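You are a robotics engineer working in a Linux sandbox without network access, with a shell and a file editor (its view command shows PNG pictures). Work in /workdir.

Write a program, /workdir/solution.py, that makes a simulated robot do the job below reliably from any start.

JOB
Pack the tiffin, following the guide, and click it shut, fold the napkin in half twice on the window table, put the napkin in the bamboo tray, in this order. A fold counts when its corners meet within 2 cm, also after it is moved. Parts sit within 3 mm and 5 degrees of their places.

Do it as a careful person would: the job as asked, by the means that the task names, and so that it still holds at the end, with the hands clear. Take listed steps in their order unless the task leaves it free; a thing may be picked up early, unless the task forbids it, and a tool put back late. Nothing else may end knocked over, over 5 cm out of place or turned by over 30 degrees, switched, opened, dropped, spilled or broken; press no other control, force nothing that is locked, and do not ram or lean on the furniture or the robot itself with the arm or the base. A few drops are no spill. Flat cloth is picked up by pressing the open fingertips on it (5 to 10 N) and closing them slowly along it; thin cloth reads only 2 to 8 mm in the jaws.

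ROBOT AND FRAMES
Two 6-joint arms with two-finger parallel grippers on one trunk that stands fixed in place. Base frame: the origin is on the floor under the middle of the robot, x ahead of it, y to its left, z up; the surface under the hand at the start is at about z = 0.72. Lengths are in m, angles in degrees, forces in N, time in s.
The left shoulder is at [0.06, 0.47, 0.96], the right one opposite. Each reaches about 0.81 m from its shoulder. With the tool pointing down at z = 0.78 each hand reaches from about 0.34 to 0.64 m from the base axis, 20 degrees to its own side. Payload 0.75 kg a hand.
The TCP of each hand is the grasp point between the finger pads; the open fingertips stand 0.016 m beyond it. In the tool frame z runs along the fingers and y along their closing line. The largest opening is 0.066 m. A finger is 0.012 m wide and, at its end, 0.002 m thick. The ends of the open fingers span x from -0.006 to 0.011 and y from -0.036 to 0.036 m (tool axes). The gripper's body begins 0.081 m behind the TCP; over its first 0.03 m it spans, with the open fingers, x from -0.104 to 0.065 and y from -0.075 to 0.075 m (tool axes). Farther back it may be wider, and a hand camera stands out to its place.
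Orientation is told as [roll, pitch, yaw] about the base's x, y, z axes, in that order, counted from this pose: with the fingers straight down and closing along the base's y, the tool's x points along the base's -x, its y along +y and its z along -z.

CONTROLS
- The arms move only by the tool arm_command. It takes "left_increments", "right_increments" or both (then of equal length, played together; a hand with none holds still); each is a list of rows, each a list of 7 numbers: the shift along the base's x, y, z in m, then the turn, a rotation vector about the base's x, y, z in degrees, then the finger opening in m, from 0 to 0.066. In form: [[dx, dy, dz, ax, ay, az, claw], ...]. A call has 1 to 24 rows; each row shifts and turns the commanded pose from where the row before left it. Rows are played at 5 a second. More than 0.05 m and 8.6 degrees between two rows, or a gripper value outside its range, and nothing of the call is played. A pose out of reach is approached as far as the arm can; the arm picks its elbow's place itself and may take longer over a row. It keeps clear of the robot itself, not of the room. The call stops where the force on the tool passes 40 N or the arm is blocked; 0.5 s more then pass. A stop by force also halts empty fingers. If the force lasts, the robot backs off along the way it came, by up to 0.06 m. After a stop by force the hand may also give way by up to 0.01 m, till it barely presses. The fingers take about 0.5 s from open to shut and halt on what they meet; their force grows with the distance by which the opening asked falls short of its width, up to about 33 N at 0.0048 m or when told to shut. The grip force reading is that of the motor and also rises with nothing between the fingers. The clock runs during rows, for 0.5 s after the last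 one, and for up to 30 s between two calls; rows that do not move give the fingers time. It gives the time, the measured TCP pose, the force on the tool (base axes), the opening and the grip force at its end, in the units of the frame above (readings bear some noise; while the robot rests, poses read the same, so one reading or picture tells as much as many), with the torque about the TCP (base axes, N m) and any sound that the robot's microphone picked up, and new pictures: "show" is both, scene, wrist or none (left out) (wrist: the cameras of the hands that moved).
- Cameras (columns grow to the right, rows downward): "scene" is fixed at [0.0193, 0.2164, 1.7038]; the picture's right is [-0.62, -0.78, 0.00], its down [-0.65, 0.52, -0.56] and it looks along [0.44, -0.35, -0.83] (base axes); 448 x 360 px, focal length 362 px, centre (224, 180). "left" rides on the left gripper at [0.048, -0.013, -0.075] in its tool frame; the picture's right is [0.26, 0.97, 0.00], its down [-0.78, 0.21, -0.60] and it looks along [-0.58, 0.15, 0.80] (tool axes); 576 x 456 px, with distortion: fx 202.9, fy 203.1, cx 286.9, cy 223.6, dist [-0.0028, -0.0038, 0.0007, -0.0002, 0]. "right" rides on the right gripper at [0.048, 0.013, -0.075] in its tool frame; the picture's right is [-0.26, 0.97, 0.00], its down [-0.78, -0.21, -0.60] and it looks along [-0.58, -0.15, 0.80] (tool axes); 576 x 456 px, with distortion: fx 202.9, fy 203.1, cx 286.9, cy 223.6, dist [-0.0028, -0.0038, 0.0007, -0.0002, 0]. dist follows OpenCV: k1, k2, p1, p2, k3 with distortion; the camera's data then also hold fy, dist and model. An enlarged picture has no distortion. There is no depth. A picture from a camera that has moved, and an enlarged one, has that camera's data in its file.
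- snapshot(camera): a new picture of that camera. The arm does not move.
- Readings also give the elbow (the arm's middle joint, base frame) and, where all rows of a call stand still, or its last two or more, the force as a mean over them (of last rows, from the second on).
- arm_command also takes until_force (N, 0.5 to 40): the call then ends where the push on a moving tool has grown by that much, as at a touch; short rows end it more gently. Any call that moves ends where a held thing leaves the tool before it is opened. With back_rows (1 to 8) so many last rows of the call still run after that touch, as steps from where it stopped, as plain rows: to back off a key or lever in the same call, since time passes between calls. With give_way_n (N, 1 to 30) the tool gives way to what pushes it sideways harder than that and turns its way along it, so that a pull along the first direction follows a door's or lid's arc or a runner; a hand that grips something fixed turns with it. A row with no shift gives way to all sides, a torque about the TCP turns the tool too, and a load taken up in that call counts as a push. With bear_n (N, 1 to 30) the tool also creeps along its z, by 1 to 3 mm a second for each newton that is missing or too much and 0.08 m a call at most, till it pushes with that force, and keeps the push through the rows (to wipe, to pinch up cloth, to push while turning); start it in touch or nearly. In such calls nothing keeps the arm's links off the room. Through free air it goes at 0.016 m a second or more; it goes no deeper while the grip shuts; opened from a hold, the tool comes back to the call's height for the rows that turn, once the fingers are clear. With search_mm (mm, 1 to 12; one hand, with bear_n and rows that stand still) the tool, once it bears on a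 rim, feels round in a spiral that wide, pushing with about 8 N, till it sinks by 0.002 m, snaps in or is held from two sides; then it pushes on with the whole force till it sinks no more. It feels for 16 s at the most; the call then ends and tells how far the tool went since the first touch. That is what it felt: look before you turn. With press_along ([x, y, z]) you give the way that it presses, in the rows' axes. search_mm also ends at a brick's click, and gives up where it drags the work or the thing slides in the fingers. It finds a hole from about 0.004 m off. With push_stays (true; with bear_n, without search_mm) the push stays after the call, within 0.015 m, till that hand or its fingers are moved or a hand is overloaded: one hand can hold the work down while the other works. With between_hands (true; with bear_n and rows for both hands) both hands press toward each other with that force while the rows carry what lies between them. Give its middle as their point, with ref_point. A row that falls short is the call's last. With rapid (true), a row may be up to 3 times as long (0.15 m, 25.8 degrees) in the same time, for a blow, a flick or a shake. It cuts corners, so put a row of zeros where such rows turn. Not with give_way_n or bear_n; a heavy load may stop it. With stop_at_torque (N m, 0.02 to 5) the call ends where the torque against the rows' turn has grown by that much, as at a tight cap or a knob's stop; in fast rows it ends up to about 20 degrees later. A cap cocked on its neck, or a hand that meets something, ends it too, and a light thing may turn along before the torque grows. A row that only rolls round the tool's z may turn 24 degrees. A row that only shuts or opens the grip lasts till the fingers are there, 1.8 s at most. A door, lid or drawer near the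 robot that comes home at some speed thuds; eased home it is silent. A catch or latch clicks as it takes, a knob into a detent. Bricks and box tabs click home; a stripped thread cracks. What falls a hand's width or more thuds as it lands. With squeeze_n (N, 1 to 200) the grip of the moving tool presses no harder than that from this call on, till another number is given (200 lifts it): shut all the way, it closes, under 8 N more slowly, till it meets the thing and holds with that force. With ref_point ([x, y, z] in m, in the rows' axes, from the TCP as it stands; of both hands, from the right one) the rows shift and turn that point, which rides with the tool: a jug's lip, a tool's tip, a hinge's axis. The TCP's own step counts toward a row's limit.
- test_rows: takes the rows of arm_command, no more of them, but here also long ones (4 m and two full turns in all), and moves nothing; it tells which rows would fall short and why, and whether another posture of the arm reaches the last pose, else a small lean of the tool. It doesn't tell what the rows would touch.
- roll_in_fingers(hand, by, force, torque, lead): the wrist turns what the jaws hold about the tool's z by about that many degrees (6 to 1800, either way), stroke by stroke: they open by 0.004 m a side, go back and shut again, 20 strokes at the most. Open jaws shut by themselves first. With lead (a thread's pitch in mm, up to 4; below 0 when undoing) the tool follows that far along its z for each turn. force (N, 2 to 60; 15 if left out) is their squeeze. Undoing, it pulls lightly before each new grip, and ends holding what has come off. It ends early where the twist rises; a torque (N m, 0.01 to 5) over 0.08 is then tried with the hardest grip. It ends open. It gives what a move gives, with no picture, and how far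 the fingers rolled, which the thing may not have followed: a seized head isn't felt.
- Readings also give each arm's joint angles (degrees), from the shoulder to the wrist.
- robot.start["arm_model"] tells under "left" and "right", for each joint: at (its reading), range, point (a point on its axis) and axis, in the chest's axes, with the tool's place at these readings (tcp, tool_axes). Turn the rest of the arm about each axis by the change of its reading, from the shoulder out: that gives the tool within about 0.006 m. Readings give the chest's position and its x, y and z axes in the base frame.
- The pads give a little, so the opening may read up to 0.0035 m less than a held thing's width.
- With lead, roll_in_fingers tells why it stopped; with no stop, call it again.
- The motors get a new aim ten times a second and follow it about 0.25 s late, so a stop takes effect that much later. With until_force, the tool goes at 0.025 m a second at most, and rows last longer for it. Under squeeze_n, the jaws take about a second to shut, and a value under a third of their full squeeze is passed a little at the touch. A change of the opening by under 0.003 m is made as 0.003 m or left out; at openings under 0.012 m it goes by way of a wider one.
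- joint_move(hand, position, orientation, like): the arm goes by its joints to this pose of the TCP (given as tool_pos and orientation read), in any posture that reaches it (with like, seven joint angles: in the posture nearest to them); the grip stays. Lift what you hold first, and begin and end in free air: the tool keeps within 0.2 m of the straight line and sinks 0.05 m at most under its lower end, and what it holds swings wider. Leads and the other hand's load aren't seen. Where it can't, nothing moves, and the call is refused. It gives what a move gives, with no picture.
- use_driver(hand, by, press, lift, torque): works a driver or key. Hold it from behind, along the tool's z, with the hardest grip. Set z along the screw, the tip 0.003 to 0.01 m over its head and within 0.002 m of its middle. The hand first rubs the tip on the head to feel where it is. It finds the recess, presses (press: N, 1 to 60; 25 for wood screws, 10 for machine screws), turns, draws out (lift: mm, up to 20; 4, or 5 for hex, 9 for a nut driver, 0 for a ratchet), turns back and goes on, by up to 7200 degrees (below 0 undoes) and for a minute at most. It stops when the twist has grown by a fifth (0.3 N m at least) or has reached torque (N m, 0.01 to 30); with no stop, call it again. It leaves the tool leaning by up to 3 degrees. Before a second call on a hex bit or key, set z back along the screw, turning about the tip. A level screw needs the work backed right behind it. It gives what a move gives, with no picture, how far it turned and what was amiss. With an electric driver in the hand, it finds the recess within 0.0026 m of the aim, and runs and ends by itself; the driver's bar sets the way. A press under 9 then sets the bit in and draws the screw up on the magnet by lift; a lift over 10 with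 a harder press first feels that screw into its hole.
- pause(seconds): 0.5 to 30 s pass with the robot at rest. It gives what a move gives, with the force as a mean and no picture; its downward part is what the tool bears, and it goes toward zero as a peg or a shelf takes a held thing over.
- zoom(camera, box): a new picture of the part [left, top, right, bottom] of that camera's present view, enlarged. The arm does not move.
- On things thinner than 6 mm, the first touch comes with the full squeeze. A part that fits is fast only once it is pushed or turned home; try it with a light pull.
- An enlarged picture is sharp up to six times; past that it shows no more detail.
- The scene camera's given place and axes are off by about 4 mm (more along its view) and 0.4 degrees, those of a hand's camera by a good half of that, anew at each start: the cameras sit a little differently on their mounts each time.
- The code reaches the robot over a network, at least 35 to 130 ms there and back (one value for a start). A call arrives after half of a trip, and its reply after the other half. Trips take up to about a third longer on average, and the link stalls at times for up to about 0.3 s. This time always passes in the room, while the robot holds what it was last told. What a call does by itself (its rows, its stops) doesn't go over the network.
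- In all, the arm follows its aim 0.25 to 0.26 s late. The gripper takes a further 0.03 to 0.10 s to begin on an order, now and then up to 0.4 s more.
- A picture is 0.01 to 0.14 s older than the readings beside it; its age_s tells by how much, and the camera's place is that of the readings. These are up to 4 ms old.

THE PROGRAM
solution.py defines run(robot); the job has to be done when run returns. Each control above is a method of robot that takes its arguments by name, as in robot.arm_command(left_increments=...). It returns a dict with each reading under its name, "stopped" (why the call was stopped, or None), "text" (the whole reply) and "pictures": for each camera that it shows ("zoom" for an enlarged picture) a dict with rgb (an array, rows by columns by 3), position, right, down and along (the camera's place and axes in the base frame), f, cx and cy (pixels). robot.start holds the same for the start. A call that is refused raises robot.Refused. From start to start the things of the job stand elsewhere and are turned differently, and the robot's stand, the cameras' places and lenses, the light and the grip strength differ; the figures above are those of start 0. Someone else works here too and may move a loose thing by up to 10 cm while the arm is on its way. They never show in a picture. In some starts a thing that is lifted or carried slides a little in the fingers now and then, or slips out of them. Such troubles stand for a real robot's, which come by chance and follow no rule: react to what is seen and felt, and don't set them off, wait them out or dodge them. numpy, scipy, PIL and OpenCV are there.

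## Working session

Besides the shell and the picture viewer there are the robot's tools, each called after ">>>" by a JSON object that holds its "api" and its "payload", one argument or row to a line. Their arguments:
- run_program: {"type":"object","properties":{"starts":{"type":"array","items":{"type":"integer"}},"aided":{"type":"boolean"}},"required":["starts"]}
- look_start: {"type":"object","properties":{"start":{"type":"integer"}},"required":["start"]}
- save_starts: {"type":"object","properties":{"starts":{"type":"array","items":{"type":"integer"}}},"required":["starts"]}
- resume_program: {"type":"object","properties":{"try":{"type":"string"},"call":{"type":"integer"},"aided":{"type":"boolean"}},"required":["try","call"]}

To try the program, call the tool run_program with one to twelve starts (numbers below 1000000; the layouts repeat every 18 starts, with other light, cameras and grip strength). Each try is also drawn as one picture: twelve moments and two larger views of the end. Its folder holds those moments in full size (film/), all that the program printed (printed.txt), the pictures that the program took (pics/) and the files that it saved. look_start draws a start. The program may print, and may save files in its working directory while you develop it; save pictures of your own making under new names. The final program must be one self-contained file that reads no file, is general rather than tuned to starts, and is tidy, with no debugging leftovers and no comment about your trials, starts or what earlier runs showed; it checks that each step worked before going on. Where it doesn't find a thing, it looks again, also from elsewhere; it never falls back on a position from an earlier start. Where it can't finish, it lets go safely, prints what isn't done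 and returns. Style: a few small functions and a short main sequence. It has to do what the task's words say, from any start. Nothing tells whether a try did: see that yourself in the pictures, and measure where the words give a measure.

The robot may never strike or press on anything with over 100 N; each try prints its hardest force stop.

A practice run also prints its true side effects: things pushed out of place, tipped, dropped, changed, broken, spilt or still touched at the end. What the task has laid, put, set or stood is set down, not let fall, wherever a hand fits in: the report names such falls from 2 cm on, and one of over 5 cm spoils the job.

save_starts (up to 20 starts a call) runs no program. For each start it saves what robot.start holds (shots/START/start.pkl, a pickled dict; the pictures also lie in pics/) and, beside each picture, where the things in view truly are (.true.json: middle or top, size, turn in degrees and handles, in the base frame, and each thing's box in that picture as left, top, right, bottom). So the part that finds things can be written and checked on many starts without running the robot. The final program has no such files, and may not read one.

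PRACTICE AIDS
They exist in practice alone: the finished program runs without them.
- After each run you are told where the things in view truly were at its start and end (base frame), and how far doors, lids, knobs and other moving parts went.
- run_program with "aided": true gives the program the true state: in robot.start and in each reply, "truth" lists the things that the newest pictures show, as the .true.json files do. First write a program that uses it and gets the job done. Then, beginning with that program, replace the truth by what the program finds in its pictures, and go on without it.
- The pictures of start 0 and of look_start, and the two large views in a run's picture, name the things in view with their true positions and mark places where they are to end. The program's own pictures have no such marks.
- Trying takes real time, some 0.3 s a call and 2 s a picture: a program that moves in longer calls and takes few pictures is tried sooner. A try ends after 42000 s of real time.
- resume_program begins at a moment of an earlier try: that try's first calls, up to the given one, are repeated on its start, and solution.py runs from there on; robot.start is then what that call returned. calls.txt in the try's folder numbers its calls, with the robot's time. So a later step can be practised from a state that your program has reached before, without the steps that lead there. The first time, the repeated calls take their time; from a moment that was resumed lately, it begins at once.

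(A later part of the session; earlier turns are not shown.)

>>> {"api": "save_starts", "payload": {
  "starts": [117,118,119,120,121,122,123,124,125,126,127,128,129,130,131,132,133,134,135,136]
}}

```text
shots/117: start.pkl, pics/000_scene.true.json, pics/000_right.true.json, pics/000_left.true.json
shots/118: start.pkl, pics/000_scene.true.json, pics/000_right.true.json, pics/000_left.true.json
shots/119: start.pkl, pics/000_scene.true.json, pics/000_right.true.json, pics/000_left.true.json
shots/120: start.pkl, pics/000_scene.true.json, pics/000_right.true.json, pics/000_left.true.json
shots/121: start.pkl, pics/000_scene.true.json, pics/000_right.true.json, pics/000_left.true.json
shots/122: start.pkl, pics/000_scene.true.json, pics/000_right.true.json, pics/000_left.true.json
shots/123: start.pkl, pics/000_scene.true.json, pics/000_right.true.json, pics/000_left.true.json
shots/124: start.pkl, pics/000_scene.true.json, pics/000_right.true.json, pics/000_left.true.json
shots/125: start.pkl, pics/000_scene.true.json, pics/000_right.true.json, pics/000_left.true.json
shots/126: start.pkl, pics/000_scene.true.json, pics/000_right.true.json, pics/000_left.true.json
shots/127: start.pkl, pics/000_scene.true.json, pics/000_right.true.json, pics/000_left.true.json
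shots/128: start.pkl, pics/000_scene.true.json, pics/000_right.true.json, pics/000_left.true.json
shots/129: start.pkl, pics/000_scene.true.json, pics/000_right.true.json, pics/000_left.true.json
shots/130: start.pkl, pics/000_scene.true.json, pics/000_right.true.json, pics/000_left.true.json
shots/131: start.pkl, pics/000_scene.true.json, pics/000_right.true.json, pics/000_left.true.json
shots/132: start.pkl, pics/000_scene.true.json, pics/000_right.true.json, pics/000_left.true.json
shots/133: start.pkl, pics/000_scene.true.json, pics/000_right.true.json, pics/000_left.true.json
shots/134: start.pkl, pics/000_scene.true.json, pics/000_right.true.json, pics/000_left.true.json
shots/135: start.pkl, pics/000_scene.true.json, pics/000_right.true.json, pics/000_left.true.json
shots/136: start.pkl, pics/000_scene.true.json, pics/000_right.true.json, pics/000_left.true.json
```

```bash
cd /workdir; cat > an33.py <<'E'
from off import *
import glob,json
def shots():
    for f in sorted(glob.glob('shots/*/start.pkl'),key=lambda f:int(f.split('/')[1])):
        s=pickle.load(open(f,'rb')); T=json.load(open(glob.glob(f[:-9]+'pics/*scene.true.json')[0])); T=T['things'] if isinstance(T,dict) else T
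        b=[o for o in T if o['name']=='blue board'][0]; yield int(f.split('/')[1]),View(s['pictures']['scene']),np.r_[b['centre'][:2],D(b['yaw']+90)]
if __name__=='__main__':
  for n,v,b in shots():
    r=find_board(v); w=v.warmth(); g=lambda x,y:np.round(np.percentile(sample(w,v.project(on_board(b,np.array([(p,q,.729) for p in np.linspace(*x,20) for q in np.linspace(*y,20)])))),[15,50]),2)
    print(n,'BAD' if gap(r,b)>.02 else '',g((.05,.16),(.12,.29))[0],g((.06,.16),(-.29,-.2))[1],g((0,.1),(.31,.34))[1],end=' | ')
E
python3 an33.py
```

```text
0  -0.15 -0.13 0.03 | 1  -0.2 -0.23 0.31 | 2  -0.18 -0.13 0.29 | 3  -0.15 -0.17 0.39 | 4  -0.2 -0.23 0.35 | 5  -0.16 -0.19 0.37 | 6  -0.16 -0.23 0.27 | 7  -0.19 -0.25 0.29 | 8  -0.21 -0.23 0.33 | 9  -0.21 -0.22 0.31 | 10  -0.16 -0.21 0.35 | 11  -0.19 -0.19 0.31 | 12  -0.19 -0.23 0.31 | 13  -0.19 -0.17 0.3 | 14  -0.16 -0.16 0.26 | 15  -0.19 -0.19 0.29 | 16  -0.14 -0.09 0.21 | 17  -0.19 -0.15 0.27 | 38  -0.22 -0.2 0.21 | 43 BAD -0.12 -0.18 0.37 | 47 BAD -0.12 -0.1 0.35 | 100  -0.16 -0.16 0.38 | 101  -0.21 -0.17 0.07 | 102  -0.17 -0.25 0.39 | 103  -0.17 -0.12 0.28 | 104  -0.23 -0.3 0.21 | 105  -0.25 -0.25 0.26 | 106  -0.11 -0.15 0.2 | 107  -0.19 -0.2 0.36 | 108  -0.17 0.04 0.04 | 109  -0.17 -0.23 0.23 | 110  -0.24 -0.25 0.33 | 111  -0.14 -0.17 0.36 | 112  -0.23 -0.29 0.28 | 113  -0.22 -0.21 0.31 | 114  -0.19 -0.25 0.34 | Traceback (most recent call last):
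  File "/workdir/an33.py", line 10, in <module>
    print(n,'BAD' if gap(r,b)>.02 else '',g((.05,.16),(.12,.29))[0],g((.06,.16),(-.29,-.2))[1],g((0,.1),(.31,.34))[1],end=' | ')
                     ~~~^^^^^
  File "<string>", line 67, in gap
TypeError: 'NoneType' object is not subscriptable
```

```bash
cd /workdir && python3 mont.py 3 448 shots/115/pics/000_scene.png shots/108/pics/000_scene.png shots/106/pics/000_scene.png shots/115/pics/000_right.png shots/108/pics/000_right.png shots/106/pics/000_right.png
```

```text
(no output)
```

View /workdir/v/a.png

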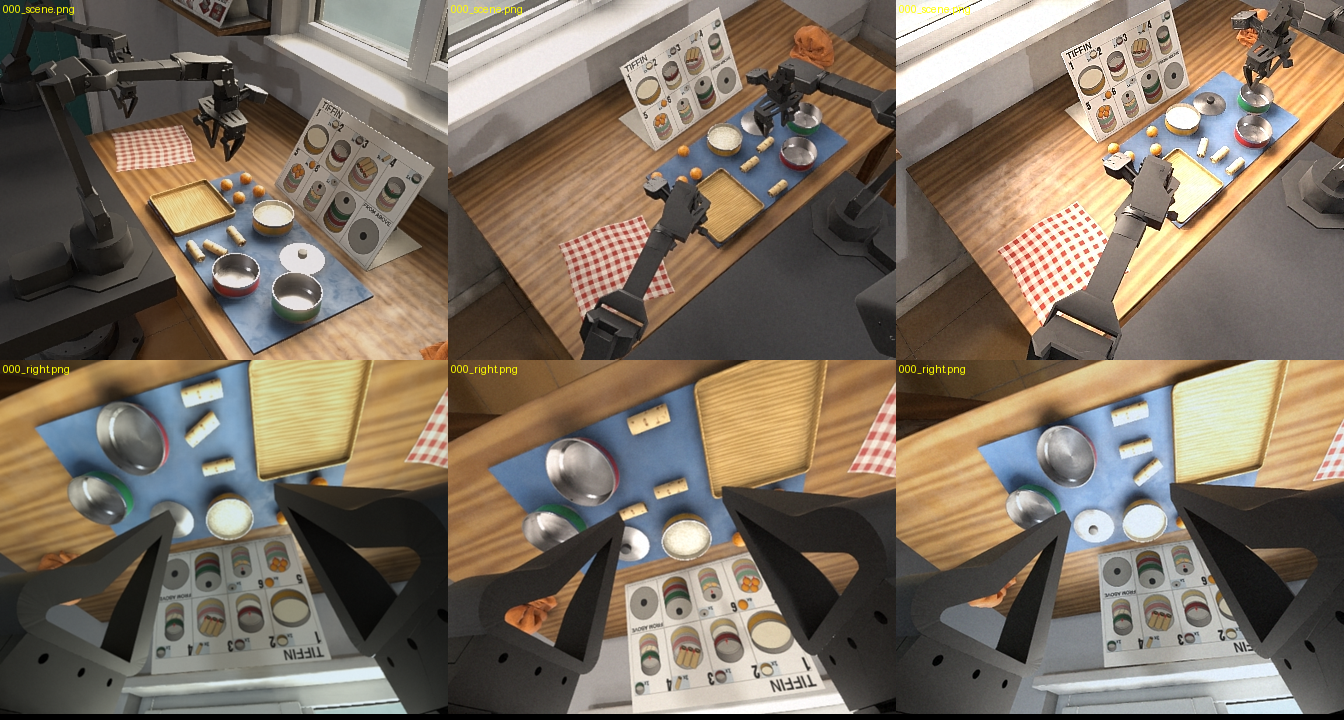

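```bash
cd /workdir && cat > an34.py <<'E'
from off import *
import glob,json
from multiprocessing import Pool
def fb(views,share,pen,b):
    plan=Plan((0.5, -0.3), (0.45, 0.8), 0.005); blue=wood=0
    for view in views:
        warmth, seen = plan.lay(view, view.warmth(), BOARD_Z)
        low=np.percentile(warmth[seen>.5],1)
        blue=blue+seen*(warmth<share*low); wood=wood+seen*(warmth>.1)
    S=[]; yaws=np.radians(np.arange(-30, 31, 2))
    for yaw in yaws:
        along, across = plan.stencil(0.4, yaw)
        beyond = np.maximum(np.abs(along) - BOARD_HALF[0], np.abs(across) - BOARD_HALF[1])
        S.append(mean_under(blue - pen * wood, beyond < 0) - mean_under(blue, (beyond > 0) & (beyond < 0.04)))
    s=np.max(S,0)/len(views); xy,v=plan.best(s); far=np.linalg.norm(plan.xy-b[:2],axis=2)>.05
    return gap(xy,b)*1e3,v,v-s[far].max()
def job(f):
    s=pickle.load(open(f,'rb')); T=json.load(open(glob.glob(f[:-9]+'pics/*scene.true.json')[0])); T=T['things'] if isinstance(T,dict) else T
    b=[o for o in T if o['name']=='blue board'][0]; b=np.r_[b['centre'][:2],D(b['yaw']+90)]; V=[View(s['pictures']['scene']),View(s['pictures']['right'],Arm(FakeRobot(s),'right'))]
    return [fb(V[:n],sh,pen,b) for n,sh,pen in C]
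C=[(n,sh,pen) for n in(1,2) for sh in(.25,.4,.55) for pen in(0,.1)]
with Pool(4) as p: R=np.array(p.map(job,glob.glob('shots/*/start.pkl')))
for c,r in zip(C,R.transpose(1,0,2)): print(c,np.sort(r[:,0])[[len(r)//2,-3,-2,-1]].round(),r[:,1].min().round(2),np.sort(r[:,2])[:3].round(3))
E
time python3 an34.py
```

```text
(1, 0.25, 0) [ 7. 18. 20. 25.] 0.38 [0.002 0.011 0.013]
(1, 0.25, 0.1) [ 7. 18. 18. 20.] 0.34 [0.007 0.011 0.012]
(1, 0.4, 0) [ 7. 18. 20. 25.] 0.33 [0.001 0.008 0.009]
(1, 0.4, 0.1) [ 7. 17. 18. 20.] 0.29 [0.005 0.008 0.009]
(1, 0.55, 0) [10. 21. 25. 45.] 0.24 [0.    0.001 0.006]
(1, 0.55, 0.1) [ 9. 19. 20. 20.] 0.21 [0.002 0.003 0.004]
(2, 0.25, 0) [13. 75. 75. 90.] 0.28 [0. 0. 0.]
(2, 0.25, 0.1) [13. 75. 75. 80.] 0.25 [0. 0. 0.]
(2, 0.4, 0) [13. 85. 85. 97.] 0.25 [0. 0. 0.]
(2, 0.4, 0.1) [14. 80. 85. 97.] 0.22 [0. 0. 0.]
(2, 0.55, 0) [ 14.  85.  85. 137.] 0.21 [0. 0. 0.]
(2, 0.55, 0.1) [ 14.  85.  85. 137.] 0.17 [0. 0. 0.]
real	1m37.073s
user	3m9.028s
sys	0m0.751s
```

```bash
cd /workdir && python3 - <<'E'
s=open('src/40_calib.py').read()
def rep(a,b):
    global s
    assert s.count(a)==1,a
    s=s.replace(a,b)
rep('''def find_board(view):''','''def find_board(views):''')
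rep('''    plan, found = Plan((0.5, -0.3), (0.45, 0.8), 0.005), []
    warmth, seen = plan.lay(view, view.warmth(), BOARD_Z)
    blue = seen * (warmth < -0.12)
''','''    plan, found = Plan((0.5, -0.3), (0.45, 0.8), 0.005), []
    warmth, seen = np.swapaxes([plan.lay(view, view.warmth(), BOARD_Z) for view in views], 0, 1)
    coldest = min(np.percentile(warmth[seen > 0.5], 1), -0.08)
    blue, wood = ((seen * mask).sum(0) / np.maximum(seen.sum(0), 1) for mask in (warmth < coldest / 4, warmth > 0.1))
''')
rep("blue - 0.2 * seen * (warmth > 0.1), beyond","blue - 0.1 * wood, beyond")
rep("max(found)[0] > 0.1 else","max(found)[0] > 0.15 else")
rep("    return x[:3], sum(len(rim[0]) for rim, _ in marks), float(np.median(np.abs(misfit(x))))","    place(x)\n    return x[:3]")
rep("the board's place to these views.","the board's place to these views; give that place.")
open('src/40_calib.py','w').write(s)
s=open('src/55_survey.py').read()
i=s.index("def take_stock"); j=s.index("    for places in ([], MORE")
s=s[:i]+'''def locate_board(arm):
    """Find the board and calibrate the arm on it; give its place and the views."""
    board = find_board([View(arm.robot.snapshot(camera="scene")["pictures"]["scene"])])
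    if board is None:
        board = find_board(survey_board(arm, arm.shoulder, [(0.35, 0.0, 1.05, 0, 0, OPEN)]))
    for _ in range(3):
        if board is not None:
            views = survey_board(arm, board)
            fitted, board = calibrate(views, board), find_board(views)
            if board is not None and gap(board, fitted) < 0.03:
                return fitted, views
    raise Trouble("the board is not to be found")


def take_stock(arm):
    """Find the board and all things there; give also the views."""
    board, views = locate_board(arm)
    bench = Bench(arm, board)
'''+s[j:]
rep("calibrate(views, bench.board)[0]","calibrate(views, bench.board)")
open('src/55_survey.py','w').write(s)
s=open('t_common.py').read()
rep("s.board,n,e=calibrate(V,b); s.V=V; print('calib',n,round(e,2))","s.board=calibrate(V,b); s.V=V")
rep("find_board(View(s.robot.start['pictures']['scene']))","find_board([View(s.robot.start['pictures']['scene'])])")
rep("d.board,n,e=calibrate(V,d.board); print('calibL',n,round(e,2))","d.board=calibrate(V,d.board)")
open('t_common.py','w').write(s)
E
./build.sh; cat t55.py; cat > an35.py <<'E'
from off import *
for run in ('157_start43','157_start47','157_start38','156_start0','156_start4','156_start9','156_start13'):
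    d=load('runs/%s/state.pkl'%run,int(run.split('start')[1]),slice(0,6)); tb=d.true('blue board')[0]; print(run,find_board(d.views)[:2]-tb['centre'][:2]); del d
d=load('runs/157_start38/state.pkl',38,slice(0,90)); ims=[]
for k,v in enumerate(d.views):
    if v.width<.01 and len(ims)<3 and .08<gap(v.tcp,(.575,-.418))<.25 and v.tcp[2]>.82:
        t=d.thing([o for o in v.truth if 'yellow' in o['name']][0]); f=Thing(t.kind,t.pos).fit([v],reach=.004); print(k,f.support,f.pos-t.pos)
    print(k,(v.tcp*1e3).round().astype(int),'%.0f'%(v.width*1e3),[(o['centre'],o['tilt']) for o in v.truth if o['name'].startswith('red')]) if v.width>.06 and k>6 else 0
E
python3 an35.py
```

```text
def run(robot):
    d=Dev(robot); L,R=d.L,d.R; hooks(d)
    try:
        park(L)
        if DRY: park(R); near=float(os.environ.get('NEAR',.21)); bench=Bench(R,P(near+.22,-.47,0)); bench.things=[Thing('tray',P(*eval(os.environ.get('TRAY','.36,-.28')),.749),0)]; globals().update(inspect=lambda b,t:look_down(b,t.pos,.8))
        else:
            bench,views=take_stock(R); calibrate_both(L,bench,views); d.board=bench.board; near=bench.board[0]-TABLE_EDGE; print('near %.3f'%near,end=' ')
        fetch_napkin(L,R,fold_napkin(L,R,near),near); stow_napkin(bench)
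        for A in (L,R): retire(A)
    except Trouble as e: print('TROUBLE',e)
    finally: d.save()
157_start43 [ 0.005 -0.002]
157_start47 [ 0.001 -0.004]
157_start38 [ 0.    -0.004]
156_start0 [-0.005  0.   ]
156_start4 [0.002 0.   ]
156_start9 [ 0.004 -0.002]
156_start13 [-0.01  0.  ]
7 [ 482 -138  928] 66 [([0.377, -0.55, 0.752], 0)]
8 [ 581 -388  946] 66 [([0.377, -0.55, 0.752], 0)]
9 [ 404 -391  947] 66 [([0.377, -0.55, 0.752], 0)]
10 [ 511 -692  939] 66 [([0.377, -0.55, 0.752], 0)]
11 [ 588 -419  846] 66 [([0.377, -0.55, 0.752], 0)]
17 [ 589 -416  887] 66 [([0.577, -0.418, 0.795], 5)]
21 [ 590 -416  847] 66 [([0.398, -0.545, 0.752], 0)]
27 [ 590 -417  886] 66 [([0.578, -0.419, 0.795], 6)]
31 [ 589 -418  845] 66 [([0.401, -0.545, 0.752], 0)]
37 [ 590 -414  887] 66 [([0.579, -0.415, 0.793], 0)]
38 [ 590 -416  889] 66 [([0.579, -0.416, 0.792], 0)]
42 [ 592 -417  889] 66 [([0.579, -0.415, 0.792], 0)]
46 [ 592 -416  887] 66 [([0.58, -0.416, 0.792], 0)]
50 [ 591 -416  890] 66 [([0.58, -0.416, 0.792], 0)]
51 [ 591 -414  932] 66 [([0.58, -0.416, 0.792], 0)]
52 [ 585 -408  933] 66 [([0.58, -0.416, 0.792], 0)]
53 [ 504 -271  987] 66 [([0.58, -0.416, 0.792], 0)]
55 [ 450 -557  922] 66 [([0.58, -0.416, 0.792], 0)]
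57 [ 431 -388  928] 66 [([0.58, -0.416, 0.792], 0)]
```

```bash
cd /workdir && cat > an36.py <<'E'
from off import *
ims=[]
for run,sel in (('157_start38',slice(50,52)),('157_start43',slice(0,45)),('157_start47',slice(0,45)),('156_start0',slice(0,45)),('156_start9',slice(0,45))):
  d=load('runs/%s/state.pkl'%run,int(run.split('start')[1]),sel)
  for v in d.views:
    ro=[d.thing(o) for o in v.truth if 'roti' in o['name'] and o['centre'][2]>.77]; red=[d.thing(o) for o in v.truth if 'red' in o['name']]
    if len(ro)==3 and v.width>.06 and gap(v.tcp,red[0].pos)<.03 and (v.tcp[2]<.9 or sel.start):
        t=min(ro,key=lambda t:gap(t.pos,red[0].pos)); f=Thing('roti',t.pos,t.yaw).fit([v],reach=.003); print(run,round(f.support,2),round(f.stain([v]),3),((f.pos-t.pos)*1e3).round(1))
        ims.append(ortho(v,t.pos,.06,z=t.pos[2],cell=.0004)[...,::-1])
cv2.imwrite('v/a.png',np.vstack([np.hstack(ims[:3]),np.hstack(ims[3:6])]))
E
python3 an36.py
```

```text
157_start38 0.27 0.024 [1.4 1.5 0.2]
157_start38 0.21 0.025 [1.3 0.9 0.1]
156_start0 0.23 0.005 [0.9 0.5 0.3]
156_start9 0.25 0.014 [ 0.1  0.8 -0.1]Traceback (most recent call last):
  File "/workdir/an36.py", line 10, in <module>
    cv2.imwrite('v/a.png',np.vstack([np.hstack(ims[:3]),np.hstack(ims[3:6])]))
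                          ~~~~~~~~~^^^^^^^^^^^^^^^^^^^^^^^^^^^^^^^^^^^^^^^^^^
    return _nx.concatenate(arrs, 0, dtype=dtype, casting=casting)
           ~~~~~~~~~~~~~~~^^^^^^^^^^^^^^^^^^^^^^^^^^^^^^^^^^^^^^^
ValueError: all the input array dimensions except for the concatenation axis must match exactly, but along dimension 1, the array at index 0 has size 900 and the array at index 1 has size 300
```

View /workdir/v/a.png

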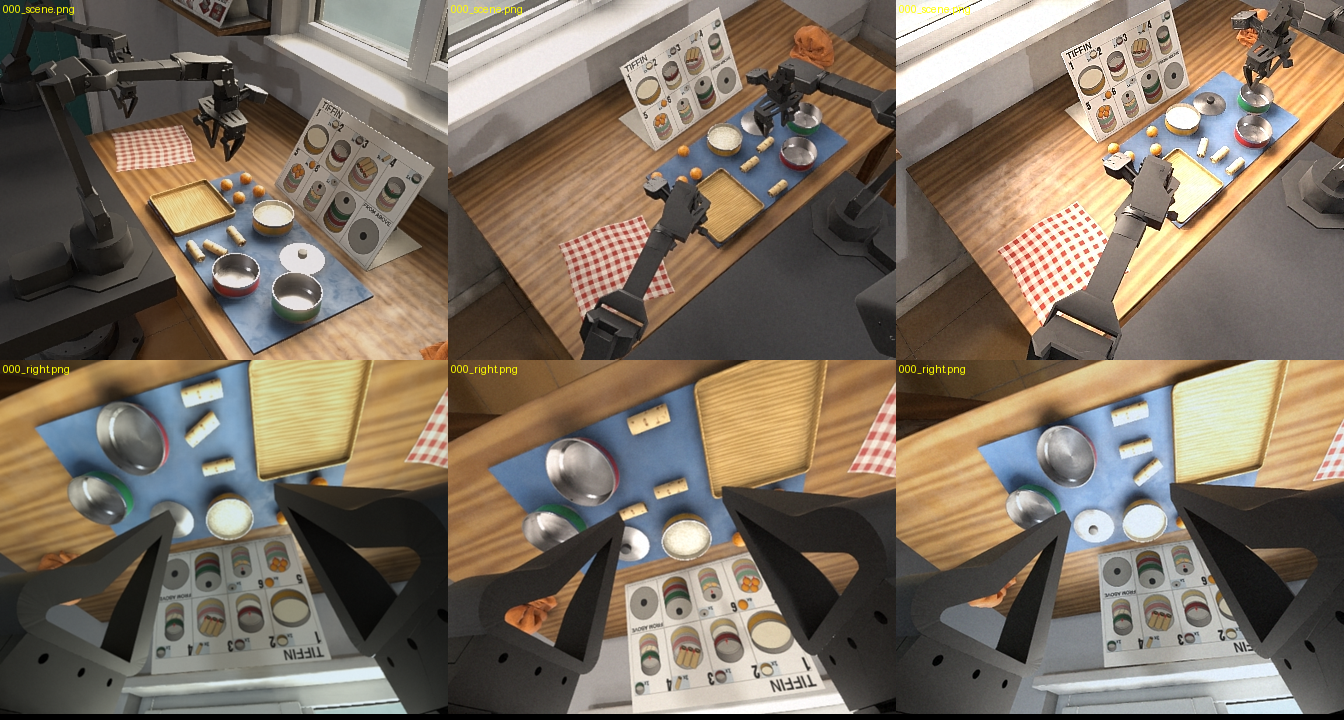

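```bash
cd /workdir && cat final.sh build.sh && wc -l src/* && cat src/60_tiffin.py
```

```text
#!/bin/bash
cd /workdir; cat src/[1-9]*.py | grep -v '^ *DEBUG(' > solution.py; python3 -m py_compile solution.py; python3 -m pyflakes solution.py 2>/dev/null; grep -c DEBUG solution.py; wc -l solution.py
#!/bin/bash
# usage: build.sh [tail]   (default: src/90_main.py)
cd /workdir; cat src/[1-8]*.py > lib.py; cat lib.py ${1:-src/90_main.py} > solution.py; python3 -m py_compile solution.py
   82 src/10_head.py
  196 src/20_arm.py
  141 src/30_view.py
  118 src/40_calib.py
  218 src/50_things.py
   78 src/55_survey.py
  378 src/60_tiffin.py
  610 src/70_napkin.py
   22 src/90_main.py
 1843 total

# ---------------------------------------------------------------- handling

# wall: how far from its middle a thing is pinched; level: the fingertips' height over its origin;
# widths: what the jaws read on it; squeeze: the force to hold it with; lean: the best lean of the hand;
# play: how far it may sit from where it was taken, in tool axes (three shifts and three turns).
Grip = namedtuple("Grip", "wall level openings widths squeeze lean play")
TIN_GRIP = Grip(0.0545, -0.024, (0.024, 0.014), (0.001, 0.008), 200, 0, (0.01, 0.002, 0.002, 0.02, 0.02, 0.02))
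GRIPS = {
    "red tin": TIN_GRIP, "green tin": TIN_GRIP,
    "lid": Grip(0, 0.009, (0.045,), (0.014, 0.030), 200, 0, (0.01, 0.001, 0.002, 0.01, 0.03, 0.01)),
    "roti": Grip(0, -0.001, (0.038, 0.030), (0.014, 0.027), 8, 0, (0.01, 0.001, 0.0003, 0.002, 0.005, 0.01)),
    "laddoo": Grip(0, -0.002, (0.054, 0.043), (0.028, 0.040), 8, 0.26, (0.01, 0.0005, 0.002, 0.01, 0.01, 0.01)),
}


def hand_points(opening):
    """Points on the fingers, the gripper's body and the cameras in tool axes, and the room that each needs."""
    fingers = [(0.004 + x * (0.006 + 0.3 * up), side * (opening / 2 + y * (0.002 + 0.3 * up)), 0.016 - up)
               for up in np.arange(0, 0.08, 0.006) for x in (-1, 0, 1) for y in (0, 1) for side in (-1, 1)]
    body = [(x, y, z) for x in np.linspace(-0.104, 0.065, 9) for y in np.linspace(-0.075, 0.075, 7) for z in (-0.081, -0.11)]
    body += [(x, y, z) for x, z in ((0.065, -0.07), (0.035, -0.06), (-0.16, -0.13)) for y in (-0.02, 0.01, 0.04)]
    return np.array(fingers + body), np.r_[np.zeros(len(fingers)), np.full(len(body), 0.005)]


def room(bench, thing, pose, opening):
    """The least gap between the hand at a pose and all but this thing."""
    points, needs = hand_points(opening)
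    points = pose[0] + points @ pose[1].T
    gaps = [other.distance(points) for other in bench.things if other is not thing and gap(other.pos, pose[0]) < 0.3]
    local, own = [(p - at(bench.board, TABLE_Z)) @ turn(bench.board[2] * UP) for p in (points, thing.pos)]
    foot = max(0.195, own[0] + 0.03)                                  # the guide leans back behind the board
    gaps += [0.87 * (foot + 0.55 * local[:, 2] - local[:, 0]), local[:, 2]]
    return (np.min(gaps, 0) - needs).min()


def away(rot):
    """The way by which a hand comes and goes: along its fingers, but steeper if they lean far."""
    return unit(UP - rot[2, 1] * rot[:, 1] - rot[:, 2])


def feasible(bench, thing, pose, opening):
    """Whether the hand can come to a pose, touching nothing but with the very fingertips."""
    way = [(pose[0] + back * away(pose[1]), pose[1]) for back in (0, 0.02, 0.05, 0.09)]
    return (all(room(bench, thing, step, opening) > least for step, least in zip(way, (-0.004, 0, 0, 0)))
            and all(bench.arm.posture(*step, 0.02) is not None for step in way))


def inner_pose(food, point, yaw, tin):
    """The hand's orientation at a point in a tin: it leans clear of the wall."""
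    outward, share = bearing(point - tin.pos), min(1.0, gap(point, tin.pos) / 0.022)
    if food.kind == "roti":
        return hand_pose(wrap(yaw, np.pi), 0.07 * share, outward)
    return hand_pose(outward, GRIPS[food.kind].lean * share, outward)


def plan_grasp(bench, thing, goal=None):
    """The best pose and opening to take a thing, or None; with a goal, such that it can be set down level there."""
    arm, grip, plans = bench.arm, GRIPS[thing.kind], []
    for tin in bench.things:
        if tin.kind.endswith("tin") and thing in bench.contents(tin):
            return *tip_pose(thing.pos + grip.level * UP, inner_pose(thing, thing.pos, thing.yaw, tin)), grip.openings[-1]
    yaws = thing.yaw + np.arange(0, 2 * np.pi, np.pi if thing.kind == "roti" else np.pi / 10)
    leans = np.arange(0, 0.25 if goal is not None and thing.kind == "roti" else 0.95, 0.1)
    for yaw, wall, lean in product(yaws, {grip.wall, -grip.wall}, leans):
        tip = thing.pos + wall * heading(yaw + np.pi / 2) + grip.level * UP
        for side in (0,) if not lean else np.arange(4) * np.pi / 2 if thing.small and lean < 0.45 else (0, np.pi):
            pose, tilt = tip_pose(tip, hand_pose(yaw, lean, yaw + side)), gap(lean * heading(side), (grip.lean, 0))
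            twist = abs(wrap(yaw - bearing(tip - arm.shoulder))) + 0.5 * abs(wrap(yaw - bearing(-arm.rot[:, 0])))
            plans += [(min(room(bench, thing, pose, opening), 0.006) + 0.15 * opening - 0.012 * tilt - 0.0006 * twist, pose, opening)
                      for opening in grip.openings]
    for _, (pos, rot), opening in sorted(plans, key=lambda plan: -plan[0]):
        arrives = goal is None or thing.small or arm.posture(pos + goal - thing.pos + 0.03 * UP, rot, 0.06) is not None
        if arrives and feasible(bench, thing, (pos, rot), opening):
            return pos, rot, opening
    return None


def travel(bench, pos, rot):
    """Go up, across above everything, and down to a pose."""
    arm, height = bench.arm, max(thing.pos[2] + thing.shape.top for thing in bench.things) + 0.055
    if gap(arm.pos, pos) > 0.04 or np.linalg.norm(turn_between(arm.rot, rot)) > 0.3:
        if arm.tip[2] < height - 0.015:
            arm.move(*arm.reaching(at(arm.tip, height), arm.rot))
        arm.move(*arm.reaching(at(pos + rot @ TIP, max(height, (pos + rot @ TIP)[2])), rot))
    arm.move(pos, rot, within=0.002)


def look_down(bench, point, height, turned=0.0):
    """A view from the hand's camera, set right above a point."""
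    arm, yaw = bench.arm, bearing(point - bench.arm.shoulder) + turned
    spot = arm.shoulder + limited(at(point + 0.005 * heading(yaw) - arm.shoulder, 0), 0.62)
    arm.opening = OPEN
    travel(bench, *arm.reaching(at(spot, height), hand_pose(yaw)))
    return look(arm)


def recover(bench, thing):
    """Look for a thing from above: round where it was, and then all over the board."""
    height = max(other.pos[2] + other.shape.top for other in bench.things) + 0.1
    views = [look_down(bench, thing.pos, height, turned) for turned in (0, 1.2)]
    sighting = bench.seek(thing, views, 0.2)
    if not sighting:
        sighting = bench.seek(thing, views + survey_board(bench.arm, bench.board), 0.5)
    if not sighting:
        raise Trouble(f"the {thing.kind} is not to be found")
    bench.update(thing, sighting)


def inspect(bench, tin, *foods):
    """Look straight down on a tin, and see where it and these things in it are."""
    view = look_down(bench, tin.pos, tin.pos[2] + 0.055)
    for thing in (tin, *foods):
        if not bench.confirm(thing, view):
            recover(bench, thing)
    tin.fit_rim(view)
    DEBUG("inspect", (tin, *foods))


class Hold:
    """A thing in the fingers, and where it sits in them."""

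    def __init__(self, arm, thing):
        self.arm, self.thing, self.grip = arm, thing, GRIPS[thing.kind]
        self.pos, self.rot = (thing.pos - arm.pos) @ arm.rot, arm.rot.T @ thing.rot
        self.pos[1], self.upright = np.sign(self.pos[1]) * self.grip.wall, arm.rot

    def firm(self):
        return self.grip.widths[0] < self.arm.width < self.grip.widths[1]

    def check(self):
        if not self.firm():
            raise Mishap(f"the {self.thing.kind} is not in the fingers")

    def measure(self):
        """Look where it sits now; give the view, with the thing blotted out."""
        self.check()
        view = look(self.arm)
        seen = Thing(self.thing.kind, view.from_tool(self.pos))
        seen.rot = view.tool @ self.rot
        if seen.fit([view], np.array(self.grip.play), view.tool).support > 0.2:
            self.pos[::2] = ((seen.pos - view.tcp) @ view.tool)[::2]          # across, the jaws hold it in place
        DEBUG("held", self, seen)
        view.hide(np.vstack([seen.points(), seen.points() - (not seen.small) * seen.shape.height * UP]), 4)
        return view

    def pose(self, goal, rot):
        """The hand's pose, turned so, that brings the thing's foot to where it stands at goal."""
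        return goal - rot @ self.pos + limited(self.thing.shape.height * at(rot @ self.rot @ UP, 0), 0.003), rot


def take(bench, thing, pos, rot, opening):
    """Go to a thing, see that it is still there, and lift it; tell whether it was."""
    arm, grip = bench.arm, GRIPS[thing.kind]
    arm.opening = opening
    for rise in (0.05, 0.0):
        planned, yaw = thing.pos, thing.yaw
        travel(bench, pos + (rise + thing.shape.top - grip.level + 0.012) * away(rot), rot)
        if not bench.confirm(thing, look(arm)):
            recover(bench, thing)
            return False
        spin = (thing.kind == "roti") * wrap(thing.yaw - yaw, np.pi)
        if gap(thing.pos, planned) > 0.008 or abs(spin) > 0.15:
            return False
        pos, rot = thing.pos + turn(spin * UP) @ (pos - planned), turn(spin * UP) @ rot
    arm.move(pos + 0.012 * away(rot), rot, step=0.012, within=0.0015)
    arm.move(pos, rot, step=0.006, within=0.0012)
    arm.grip(0.0, squeeze_n=grip.squeeze)
    bench.hold = Hold(arm, thing)
    DEBUG("gripped", bench.hold, pos)
    arm.move(pos + 0.04 * away(rot), rot, step=0.012)
    bench.hold.check()
    return True


def set_down(bench, goal, rot, clear, opening, drop=-0.002, shifts=()):
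    """Lower the held thing from so far above its goal, by way of some shifts; open the fingers and draw them out."""
    arm, hold = bench.arm, bench.hold
    pos, rot = hold.pose(goal, rot)
    arm.move(pos + clear * UP, rot, step=0.012, within=0.001)
    DEBUG("over", hold, goal)
    arm.move(pos + max(drop, 0.003) * UP, rot, step=0.005, within=0.0008)
    if shifts:
        arm.follow([(pos + shift, rot) for shift in shifts])
    if drop < 0.003:
        arm.move(pos + drop * UP, rot, step=0.003)
    hold.check()
    DEBUG("down", hold, pos)
    bench.hold, hold.thing.pos, hold.thing.rot = None, goal, turn(bearing(rot @ hold.rot[:, 0]) * UP)
    arm.grip(opening, 3)
    DEBUG("open", hold, pos)
    arm.follow([(pos + drop * UP + rise * away(rot), rot) for rise in (0.003, 0.006, 0.01, 0.015, 0.022, 0.032, 0.045, 0.06)])


def free_spots(bench, thing):
    """Places on the board in easy reach: first the near ones with room all round."""
    xs, ys = (np.linspace(-half, half, int(half / 0.01)) for half in BOARD_HALF - thing.shape.radius - 0.03)
    grid = on_board(bench.board, np.array([(x, y, BOARD_Z) for x in xs for y in ys]))
    spots = np.array([spot for spot in grid if 0.33 < gap(spot, bench.arm.shoulder) < (0.61 if thing.small else 0.53)])
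    others = [other for other in bench.things if other is not thing and other not in bench.contents(thing)]
    roomy = np.minimum(np.min([other.distance(spots) for other in others], 0), thing.shape.radius + 0.07)
    return spots[np.argsort(0.05 * np.linalg.norm(spots - thing.pos, axis=1) - roomy)], others


def put_aside(bench):
    """Set the held thing down on a free part of the board, so that it stands level."""
    hold, shoulder = bench.hold, bench.arm.shoulder
    for spot in free_spots(bench, hold.thing)[0]:
        goal = spot + hold.thing.shape.height * UP
        rot = turn(hold.thing.small * wrap(bearing(goal - shoulder) - bearing(hold.thing.pos - shoulder)) * UP) @ hold.upright
        rot = hand_pose(bearing(goal - shoulder)) if hold.thing.kind == "laddoo" else rot
        if feasible(bench, hold.thing, hold.pose(goal, rot), hold.grip.openings[0]):
            travel(bench, *hold.pose(goal + 0.03 * UP, rot))
            return set_down(bench, goal, rot, 0.012, hold.grip.openings[0])
    raise Trouble(f"there is no room to put down the {hold.thing.kind}")


def drag_stack(bench, tin, thing):
    """Pinch the top tin's rim and draw the stack away from a thing."""
    arm, (spots, others) = bench.arm, free_spots(bench, tin)
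    for spot in spots:
        way = at(tin.pos, BOARD_Z) + np.linspace(0.1, 1, 10)[:, None] * at(spot - tin.pos, 0)
        if gap(spot, tin.pos) < 0.14 and gap(spot, thing.pos) > gap(tin.pos, thing.pos) + 0.03 and min(other.distance(way).min() for other in others) > TIN_RADIUS:
            break
    else:
        raise Trouble("there is no room to move the tiffin to")
    shift, arm.opening = at(spot - tin.pos, 0), 0.024
    pos, rot = tip_pose(tin.pos + 0.055 * unit(shift) - 0.012 * UP, hand_pose(wrap(bearing(shift) + np.pi / 2, np.pi)))
    travel(bench, pos + 0.025 * UP, rot)
    arm.move(pos, rot, step=0.008, within=0.002)
    arm.grip(0.0, squeeze_n=200)
    arm.move(pos + shift, rot, step=0.005)
    arm.grip(0.024, 2)
    arm.move(arm.pos + 0.05 * UP, step=0.01)
    bench.update(tin, Thing(tin.kind, tin.pos + shift))
    inspect(bench, tin)


def fetch(bench, thing, goal, stack):
    """Get a thing into the fingers; where it is hard to get at, look again, and move it or the stack."""
    sure = False
    for _ in range(8):
        if bench.hold:
            return bench.hold
        if plan := plan_grasp(bench, thing, goal):
            take(bench, thing, *plan)
        elif not sure:
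            recover(bench, thing)
        elif plan := plan_grasp(bench, thing):
            if take(bench, thing, *plan):
                put_aside(bench)
        elif stack.kind != "yellow tin" and gap(stack.pos, thing.pos) < 0.25:
            drag_stack(bench, stack, thing)
        else:
            break
        sure = not plan
    raise Mishap(f"the {thing.kind} cannot be taken")


def regain(bench):
    """After a mishap: go up, and if the held thing has got away, look for it."""
    arm, hold = bench.arm, bench.hold
    arm.grip(arm.opening, 2)
    below = arm.pos + arm.rot @ hold.pos if hold else None
    arm.move(*arm.reaching(arm.tip - 0.04 * arm.rot[:, 2], arm.rot))
    if hold and not hold.firm():
        bench.hold, thing = None, hold.thing
        thing.pos = at(below, BOARD_Z + thing.shape.height)
        recover(bench, thing)


def persist(step, bench, thing, *place):
    """Repeat a step till it is seen to have worked."""
    for _ in range(10):
        try:
            if step(bench, thing, *place):
                return
        except Mishap as mishap:
            print(f"{thing.kind}: {mishap}; trying again")
            regain(bench)
    raise Trouble(f"the {thing.kind} is not in its place")


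# ---------------------------------------------------------------- the tiffin

# Per piece: its place in the tin, in the board's axes, and how high over its middle the fingertips have to stay.
ROTI_SLOTS = [(0, 0.024, -0.004), (0, -0.024, -0.004), (0, 0, 0.011)]
LADDOO_SLOTS = [(0.0202 * x, 0.0202 * y, 0.002) for x, y in ((1, -1), (-1, 1), (1, 1), (-1, -1))]
# How a tin feels for its seat; the lid, which would tip and jam on a wide round, only gets a nudge.
SPIRAL = [*ring(0.0028, 0.003, 10), *ring(0.0045, 0.0025, 16), *ring(0.0028, 0.001, 10), 0]
NUDGE = [*ring(0.0015, 0.003, 8), 0]


def seat(tier, base):
    """Where a tin or the lid sits on the tin below it."""
    return base.pos + (tier.shape.height - NESTING) * UP


def press_home(bench, tier):
    """Press on the middle of a tin's floor, or on the lid's knob; tell whether it is heard to catch."""
    arm, outward = bench.arm, unit(at(tier.pos - bench.arm.shoulder, 0))
    level = tier.pos[2] + (tier.shape.top if tier.kind == "lid" else FLOOR - tier.shape.height)
    down = -UP - 0.25 * outward                 # the soft arm would slide outward under a push straight down
    arm.opening = 0.008
    pos, rot = arm.reaching(at(tier.pos, level), hand_pose(bearing(outward)))
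    travel(bench, pos + 0.006 * UP, rot)
    for force in (8, 16, 23, 30):
        reply = play({arm: [[0] * 6 + [arm.opening]] * 7}, bear_n=force, press_along=list(unit(down)))
        DEBUG("press", force, pos)
        if "heard: snap" in reply["text"]:
            break
    for _ in range(6):
        if arm.pos[2] < pos[2] + 0.02:
            play({arm: [[*(-0.008 * down), 0, 0, 0, arm.opening]] * 4})
    return "heard: snap" in reply["text"]


def still_there(bench, tin):
    """With a thing in the fingers, look whether a tin stands where it did."""
    sighting = Thing(tin.kind, tin.pos).fit([bench.hold.measure()], reach=0.004)
    DEBUG("confirm", tin, sighting)
    return sighting.support > 0.21 and gap(sighting.pos, tin.pos) < 0.006


def stack(bench, tier, base):
    """Set a tin or the lid on the top tin and press it home; one that lies askew there is taken off first."""
    askew = not bench.hold and gap(tier.pos, base.pos) < 0.05
    hold = fetch(bench, tier, seat(tier, base), base)
    rot = hand_pose(bearing(base.pos - bench.arm.shoulder))
    aside = rot @ ([0.02, -0.14, 0.06] if hold.pos[1] >= 0 else [0, 0.12, 0.06])     # from here the base is in sight
    travel(bench, *bench.arm.reaching(hold.pose(seat(tier, base) - aside, rot)[0] + rot @ TIP, rot))
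    if askew or not still_there(bench, base):
        put_aside(bench)
        inspect(bench, base)
        return False
    bench.arm.move(*hold.pose(seat(tier, base) + 0.035 * UP, hold.upright))
    hold.measure()
    set_down(bench, seat(tier, base), hold.upright, 0.012, hold.grip.openings[-1], shifts=NUDGE if tier.kind == "lid" else SPIRAL)
    inspect(bench, tier)
    if gap(tier.pos, base.pos) > 0.02 or not press_home(bench, tier):
        return False
    bench.things = [thing for thing in bench.things if thing is tier or gap(thing.pos, tier.pos) > 0.05]
    return True


def pack(bench, food, tin, slot):
    """Lay a roti or a laddoo at its place in a tin."""
    offset, yaw = turn(bench.board[2] * UP) @ at(slot, food.shape.height + FLOOR - tin.shape.height), bench.board[2]
    hold = fetch(bench, food, tin.pos + offset, tin)
    rot = inner_pose(food, tin.pos + offset, yaw, tin)
    travel(bench, *hold.pose(tin.pos + 0.055 * UP, rot))
    if not still_there(bench, tin):
        put_aside(bench)
        inspect(bench, tin)
        return False
    drop = np.clip(slot[2] + TIP[2] - hold.pos[2], 0, 0.015)
    set_down(bench, tin.pos + offset, rot, food.shape.height + food.shape.top, hold.grip.openings[-1], drop)
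    inspect(bench, tin, food)
    food.tries += 1
    return gap(food.pos, tin.pos + offset) < (0.003 if food.tries < 3 and any(slot[:2]) else 0.012)


def next_food(bench, kind, tin):
    """The nearest loose piece that is easy to take."""
    loose = sorted(set(bench.all(kind)) - set(bench.contents(tin)), key=lambda food: gap(food.pos, bench.arm.shoulder))
    return next((food for food in loose if plan_grasp(bench, food, tin.pos)), loose[0])


def pack_tiffin(bench):
    """Follow the guide: the red tin, three rotis, the green tin, four laddoos, the lid."""
    (yellow,), (red,), (green,), (lid,) = map(bench.all, ("yellow tin", "red tin", "green tin", "lid"))
    inspect(bench, yellow)
    for tin, base, kind, slots in ((red, yellow, "roti", ROTI_SLOTS), (green, red, "laddoo", LADDOO_SLOTS)):
        persist(stack, bench, tin, base)
        inspect(bench, tin)
        for slot in slots:
            persist(pack, bench, next_food(bench, kind, tin), tin, slot)
    persist(stack, bench, lid, green)
```

```bash
cd /workdir && cat src/55_survey.py && cat an36.py
```

```text
# Per view: its place from the board's middle, its height, the hand's turn and lean in degrees, the opening.
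BOARD_VIEWS = [(0.02, 0.17, 0.98, 0, -15, 0.066), (0.02, -0.12, 0.98, 0, -15, 0.04), (-0.03, -0.12, 0.93, -70, 0, 0.066),
               (-0.03, -0.02, 0.93, -100, 0, 0.04), (-0.05, 0.05, 0.93, 80, 0, 0.066), (0.02, 0.2, 0.92, 20, 0, 0.04)]
MORE_VIEWS = [(0.08, 0.3, 0.94, 30, 10, 0.066), (0.0, 0.3, 0.94, -40, 0, 0.066), (0.1, 0.05, 0.94, 0, 0, 0.066),
              (-0.08, 0.05, 0.94, 0, 0, 0.066), (0.03, -0.25, 0.94, -20, 0, 0.066)]


def survey_board(arm, board, places=BOARD_VIEWS):
    views = []
    for x, y, z, yaw, lean, arm.opening in places:
        rot = hand_pose(*np.radians([yaw, lean, yaw]))
        arm.move(*arm.reaching(at(board[:2] + [x, y], z) + rot @ TIP, rot))
        views.append(look(arm))
    return views


def locate_board(arm):
    """Find the board and calibrate the arm on it; give its place and the views."""
    board = find_board([View(arm.robot.snapshot(camera="scene")["pictures"]["scene"])])
    if board is None:
        board = find_board(survey_board(arm, arm.shoulder, [(0.35, 0.0, 1.05, 0, 0, OPEN)]))
    for _ in range(3):
        if board is not None:
            views = survey_board(arm, board)
            fitted, board = calibrate(views, board), find_board(views)
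            if board is not None and gap(board, fitted) < 0.03:
                return fitted, views
    raise Trouble("the board is not to be found")


def take_stock(arm):
    """Find the board and all things there; give also the views."""
    board, views = locate_board(arm)
    bench = Bench(arm, board)
    for places in ([], MORE_VIEWS):
        more, bench.things = survey_board(arm, bench.board, places), []
        for kind, shape in SHAPES.items():
            bench.things += bench.search(kind, views + more, bench.board[:2] + [0.02, 0.05], (0.29, 0.45), bench.things)[:shape.count]
        missing = [kind for kind, shape in SHAPES.items() if len(bench.all(kind)) < shape.count]
        if not missing:
            return bench, views
    raise Trouble(f"not all is to be found: {', '.join(missing)}")


def park(arm):
    """Take a hand up and out of the other's way."""
    side, arm.opening = np.sign(arm.shoulder[1]), OPEN
    if arm.tip[2] < 0.92:
        arm.move(*arm.reaching(at(arm.tip, 0.93), arm.rot))
    arm.move(*arm.reaching(np.array([0.31, 0.33 * side, 0.95]), hand_pose(0.5 * side)))


def retire(arm):
    """Let go of anything still held just over the table, and park."""
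    try:
        if arm.opening < 0.005 and 0.0005 < arm.width:
            arm.robot.arm_command(**{f"{arm.side}_increments": [[0, 0, -0.02, 0, 0, 0, 0]] * 16}, until_force=12)
            arm.read(arm.robot.pause(seconds=0.5))
            arm.grip(min(arm.width + 0.015, OPEN), 3)
            lift_off([arm], 0.016)
        park(arm)
    except (Trouble, arm.robot.Refused) as trouble:
        print(f"The {arm.side} hand is not parked ({trouble})")


# Per view: its place, the hand's turn and lean in degrees, the opening.
TABLE_VIEWS = {"right": [(0.36, 0.0, 0.9, -90, 0, 0.066), (0.36, 0.04, 0.92, 40, 0, 0.066)],
               "left": [(0.36, 0.02, 0.96, -90, 0, 0.066), (0.45, 0.06, 0.9, -120, 0, 0.04), (0.33, -0.06, 0.92, -50, 15, 0.066),
                        (0.33, 0.08, 0.95, 0, 0, 0.04), (0.38, 0.12, 0.86, 70, 0, 0.066)]}


def calibrate_both(left, bench, views):
    """Calibrate the arms together, on the board and on the napkin's checks."""
    for arm in (bench.arm, left):
        views = views + survey_board(arm, np.zeros(3), TABLE_VIEWS[arm.side])
        park(arm)
    bench.board = calibrate(views, bench.board)
from off import *
ims=[]
for run,sel in (('157_start38',slice(50,52)),('157_start43',slice(0,45)),('157_start47',slice(0,45)),('156_start0',slice(0,45)),('156_start9',slice(0,45))):
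  d=load('runs/%s/state.pkl'%run,int(run.split('start')[1]),sel)
  for v in d.views:
    ro=[d.thing(o) for o in v.truth if 'roti' in o['name'] and o['centre'][2]>.77]; red=[d.thing(o) for o in v.truth if 'red' in o['name']]
    if len(ro)==3 and v.width>.06 and gap(v.tcp,red[0].pos)<.03 and (v.tcp[2]<.9 or sel.start):
        t=min(ro,key=lambda t:gap(t.pos,red[0].pos)); f=Thing('roti',t.pos,t.yaw).fit([v],reach=.003); print(run,round(f.support,2),round(f.stain([v]),3),((f.pos-t.pos)*1e3).round(1))
        ims.append(ortho(v,t.pos,.06,z=t.pos[2],cell=.0004)[...,::-1])
cv2.imwrite('v/a.png',np.vstack([np.hstack(ims[:3]),np.hstack(ims[3:6])]))
```

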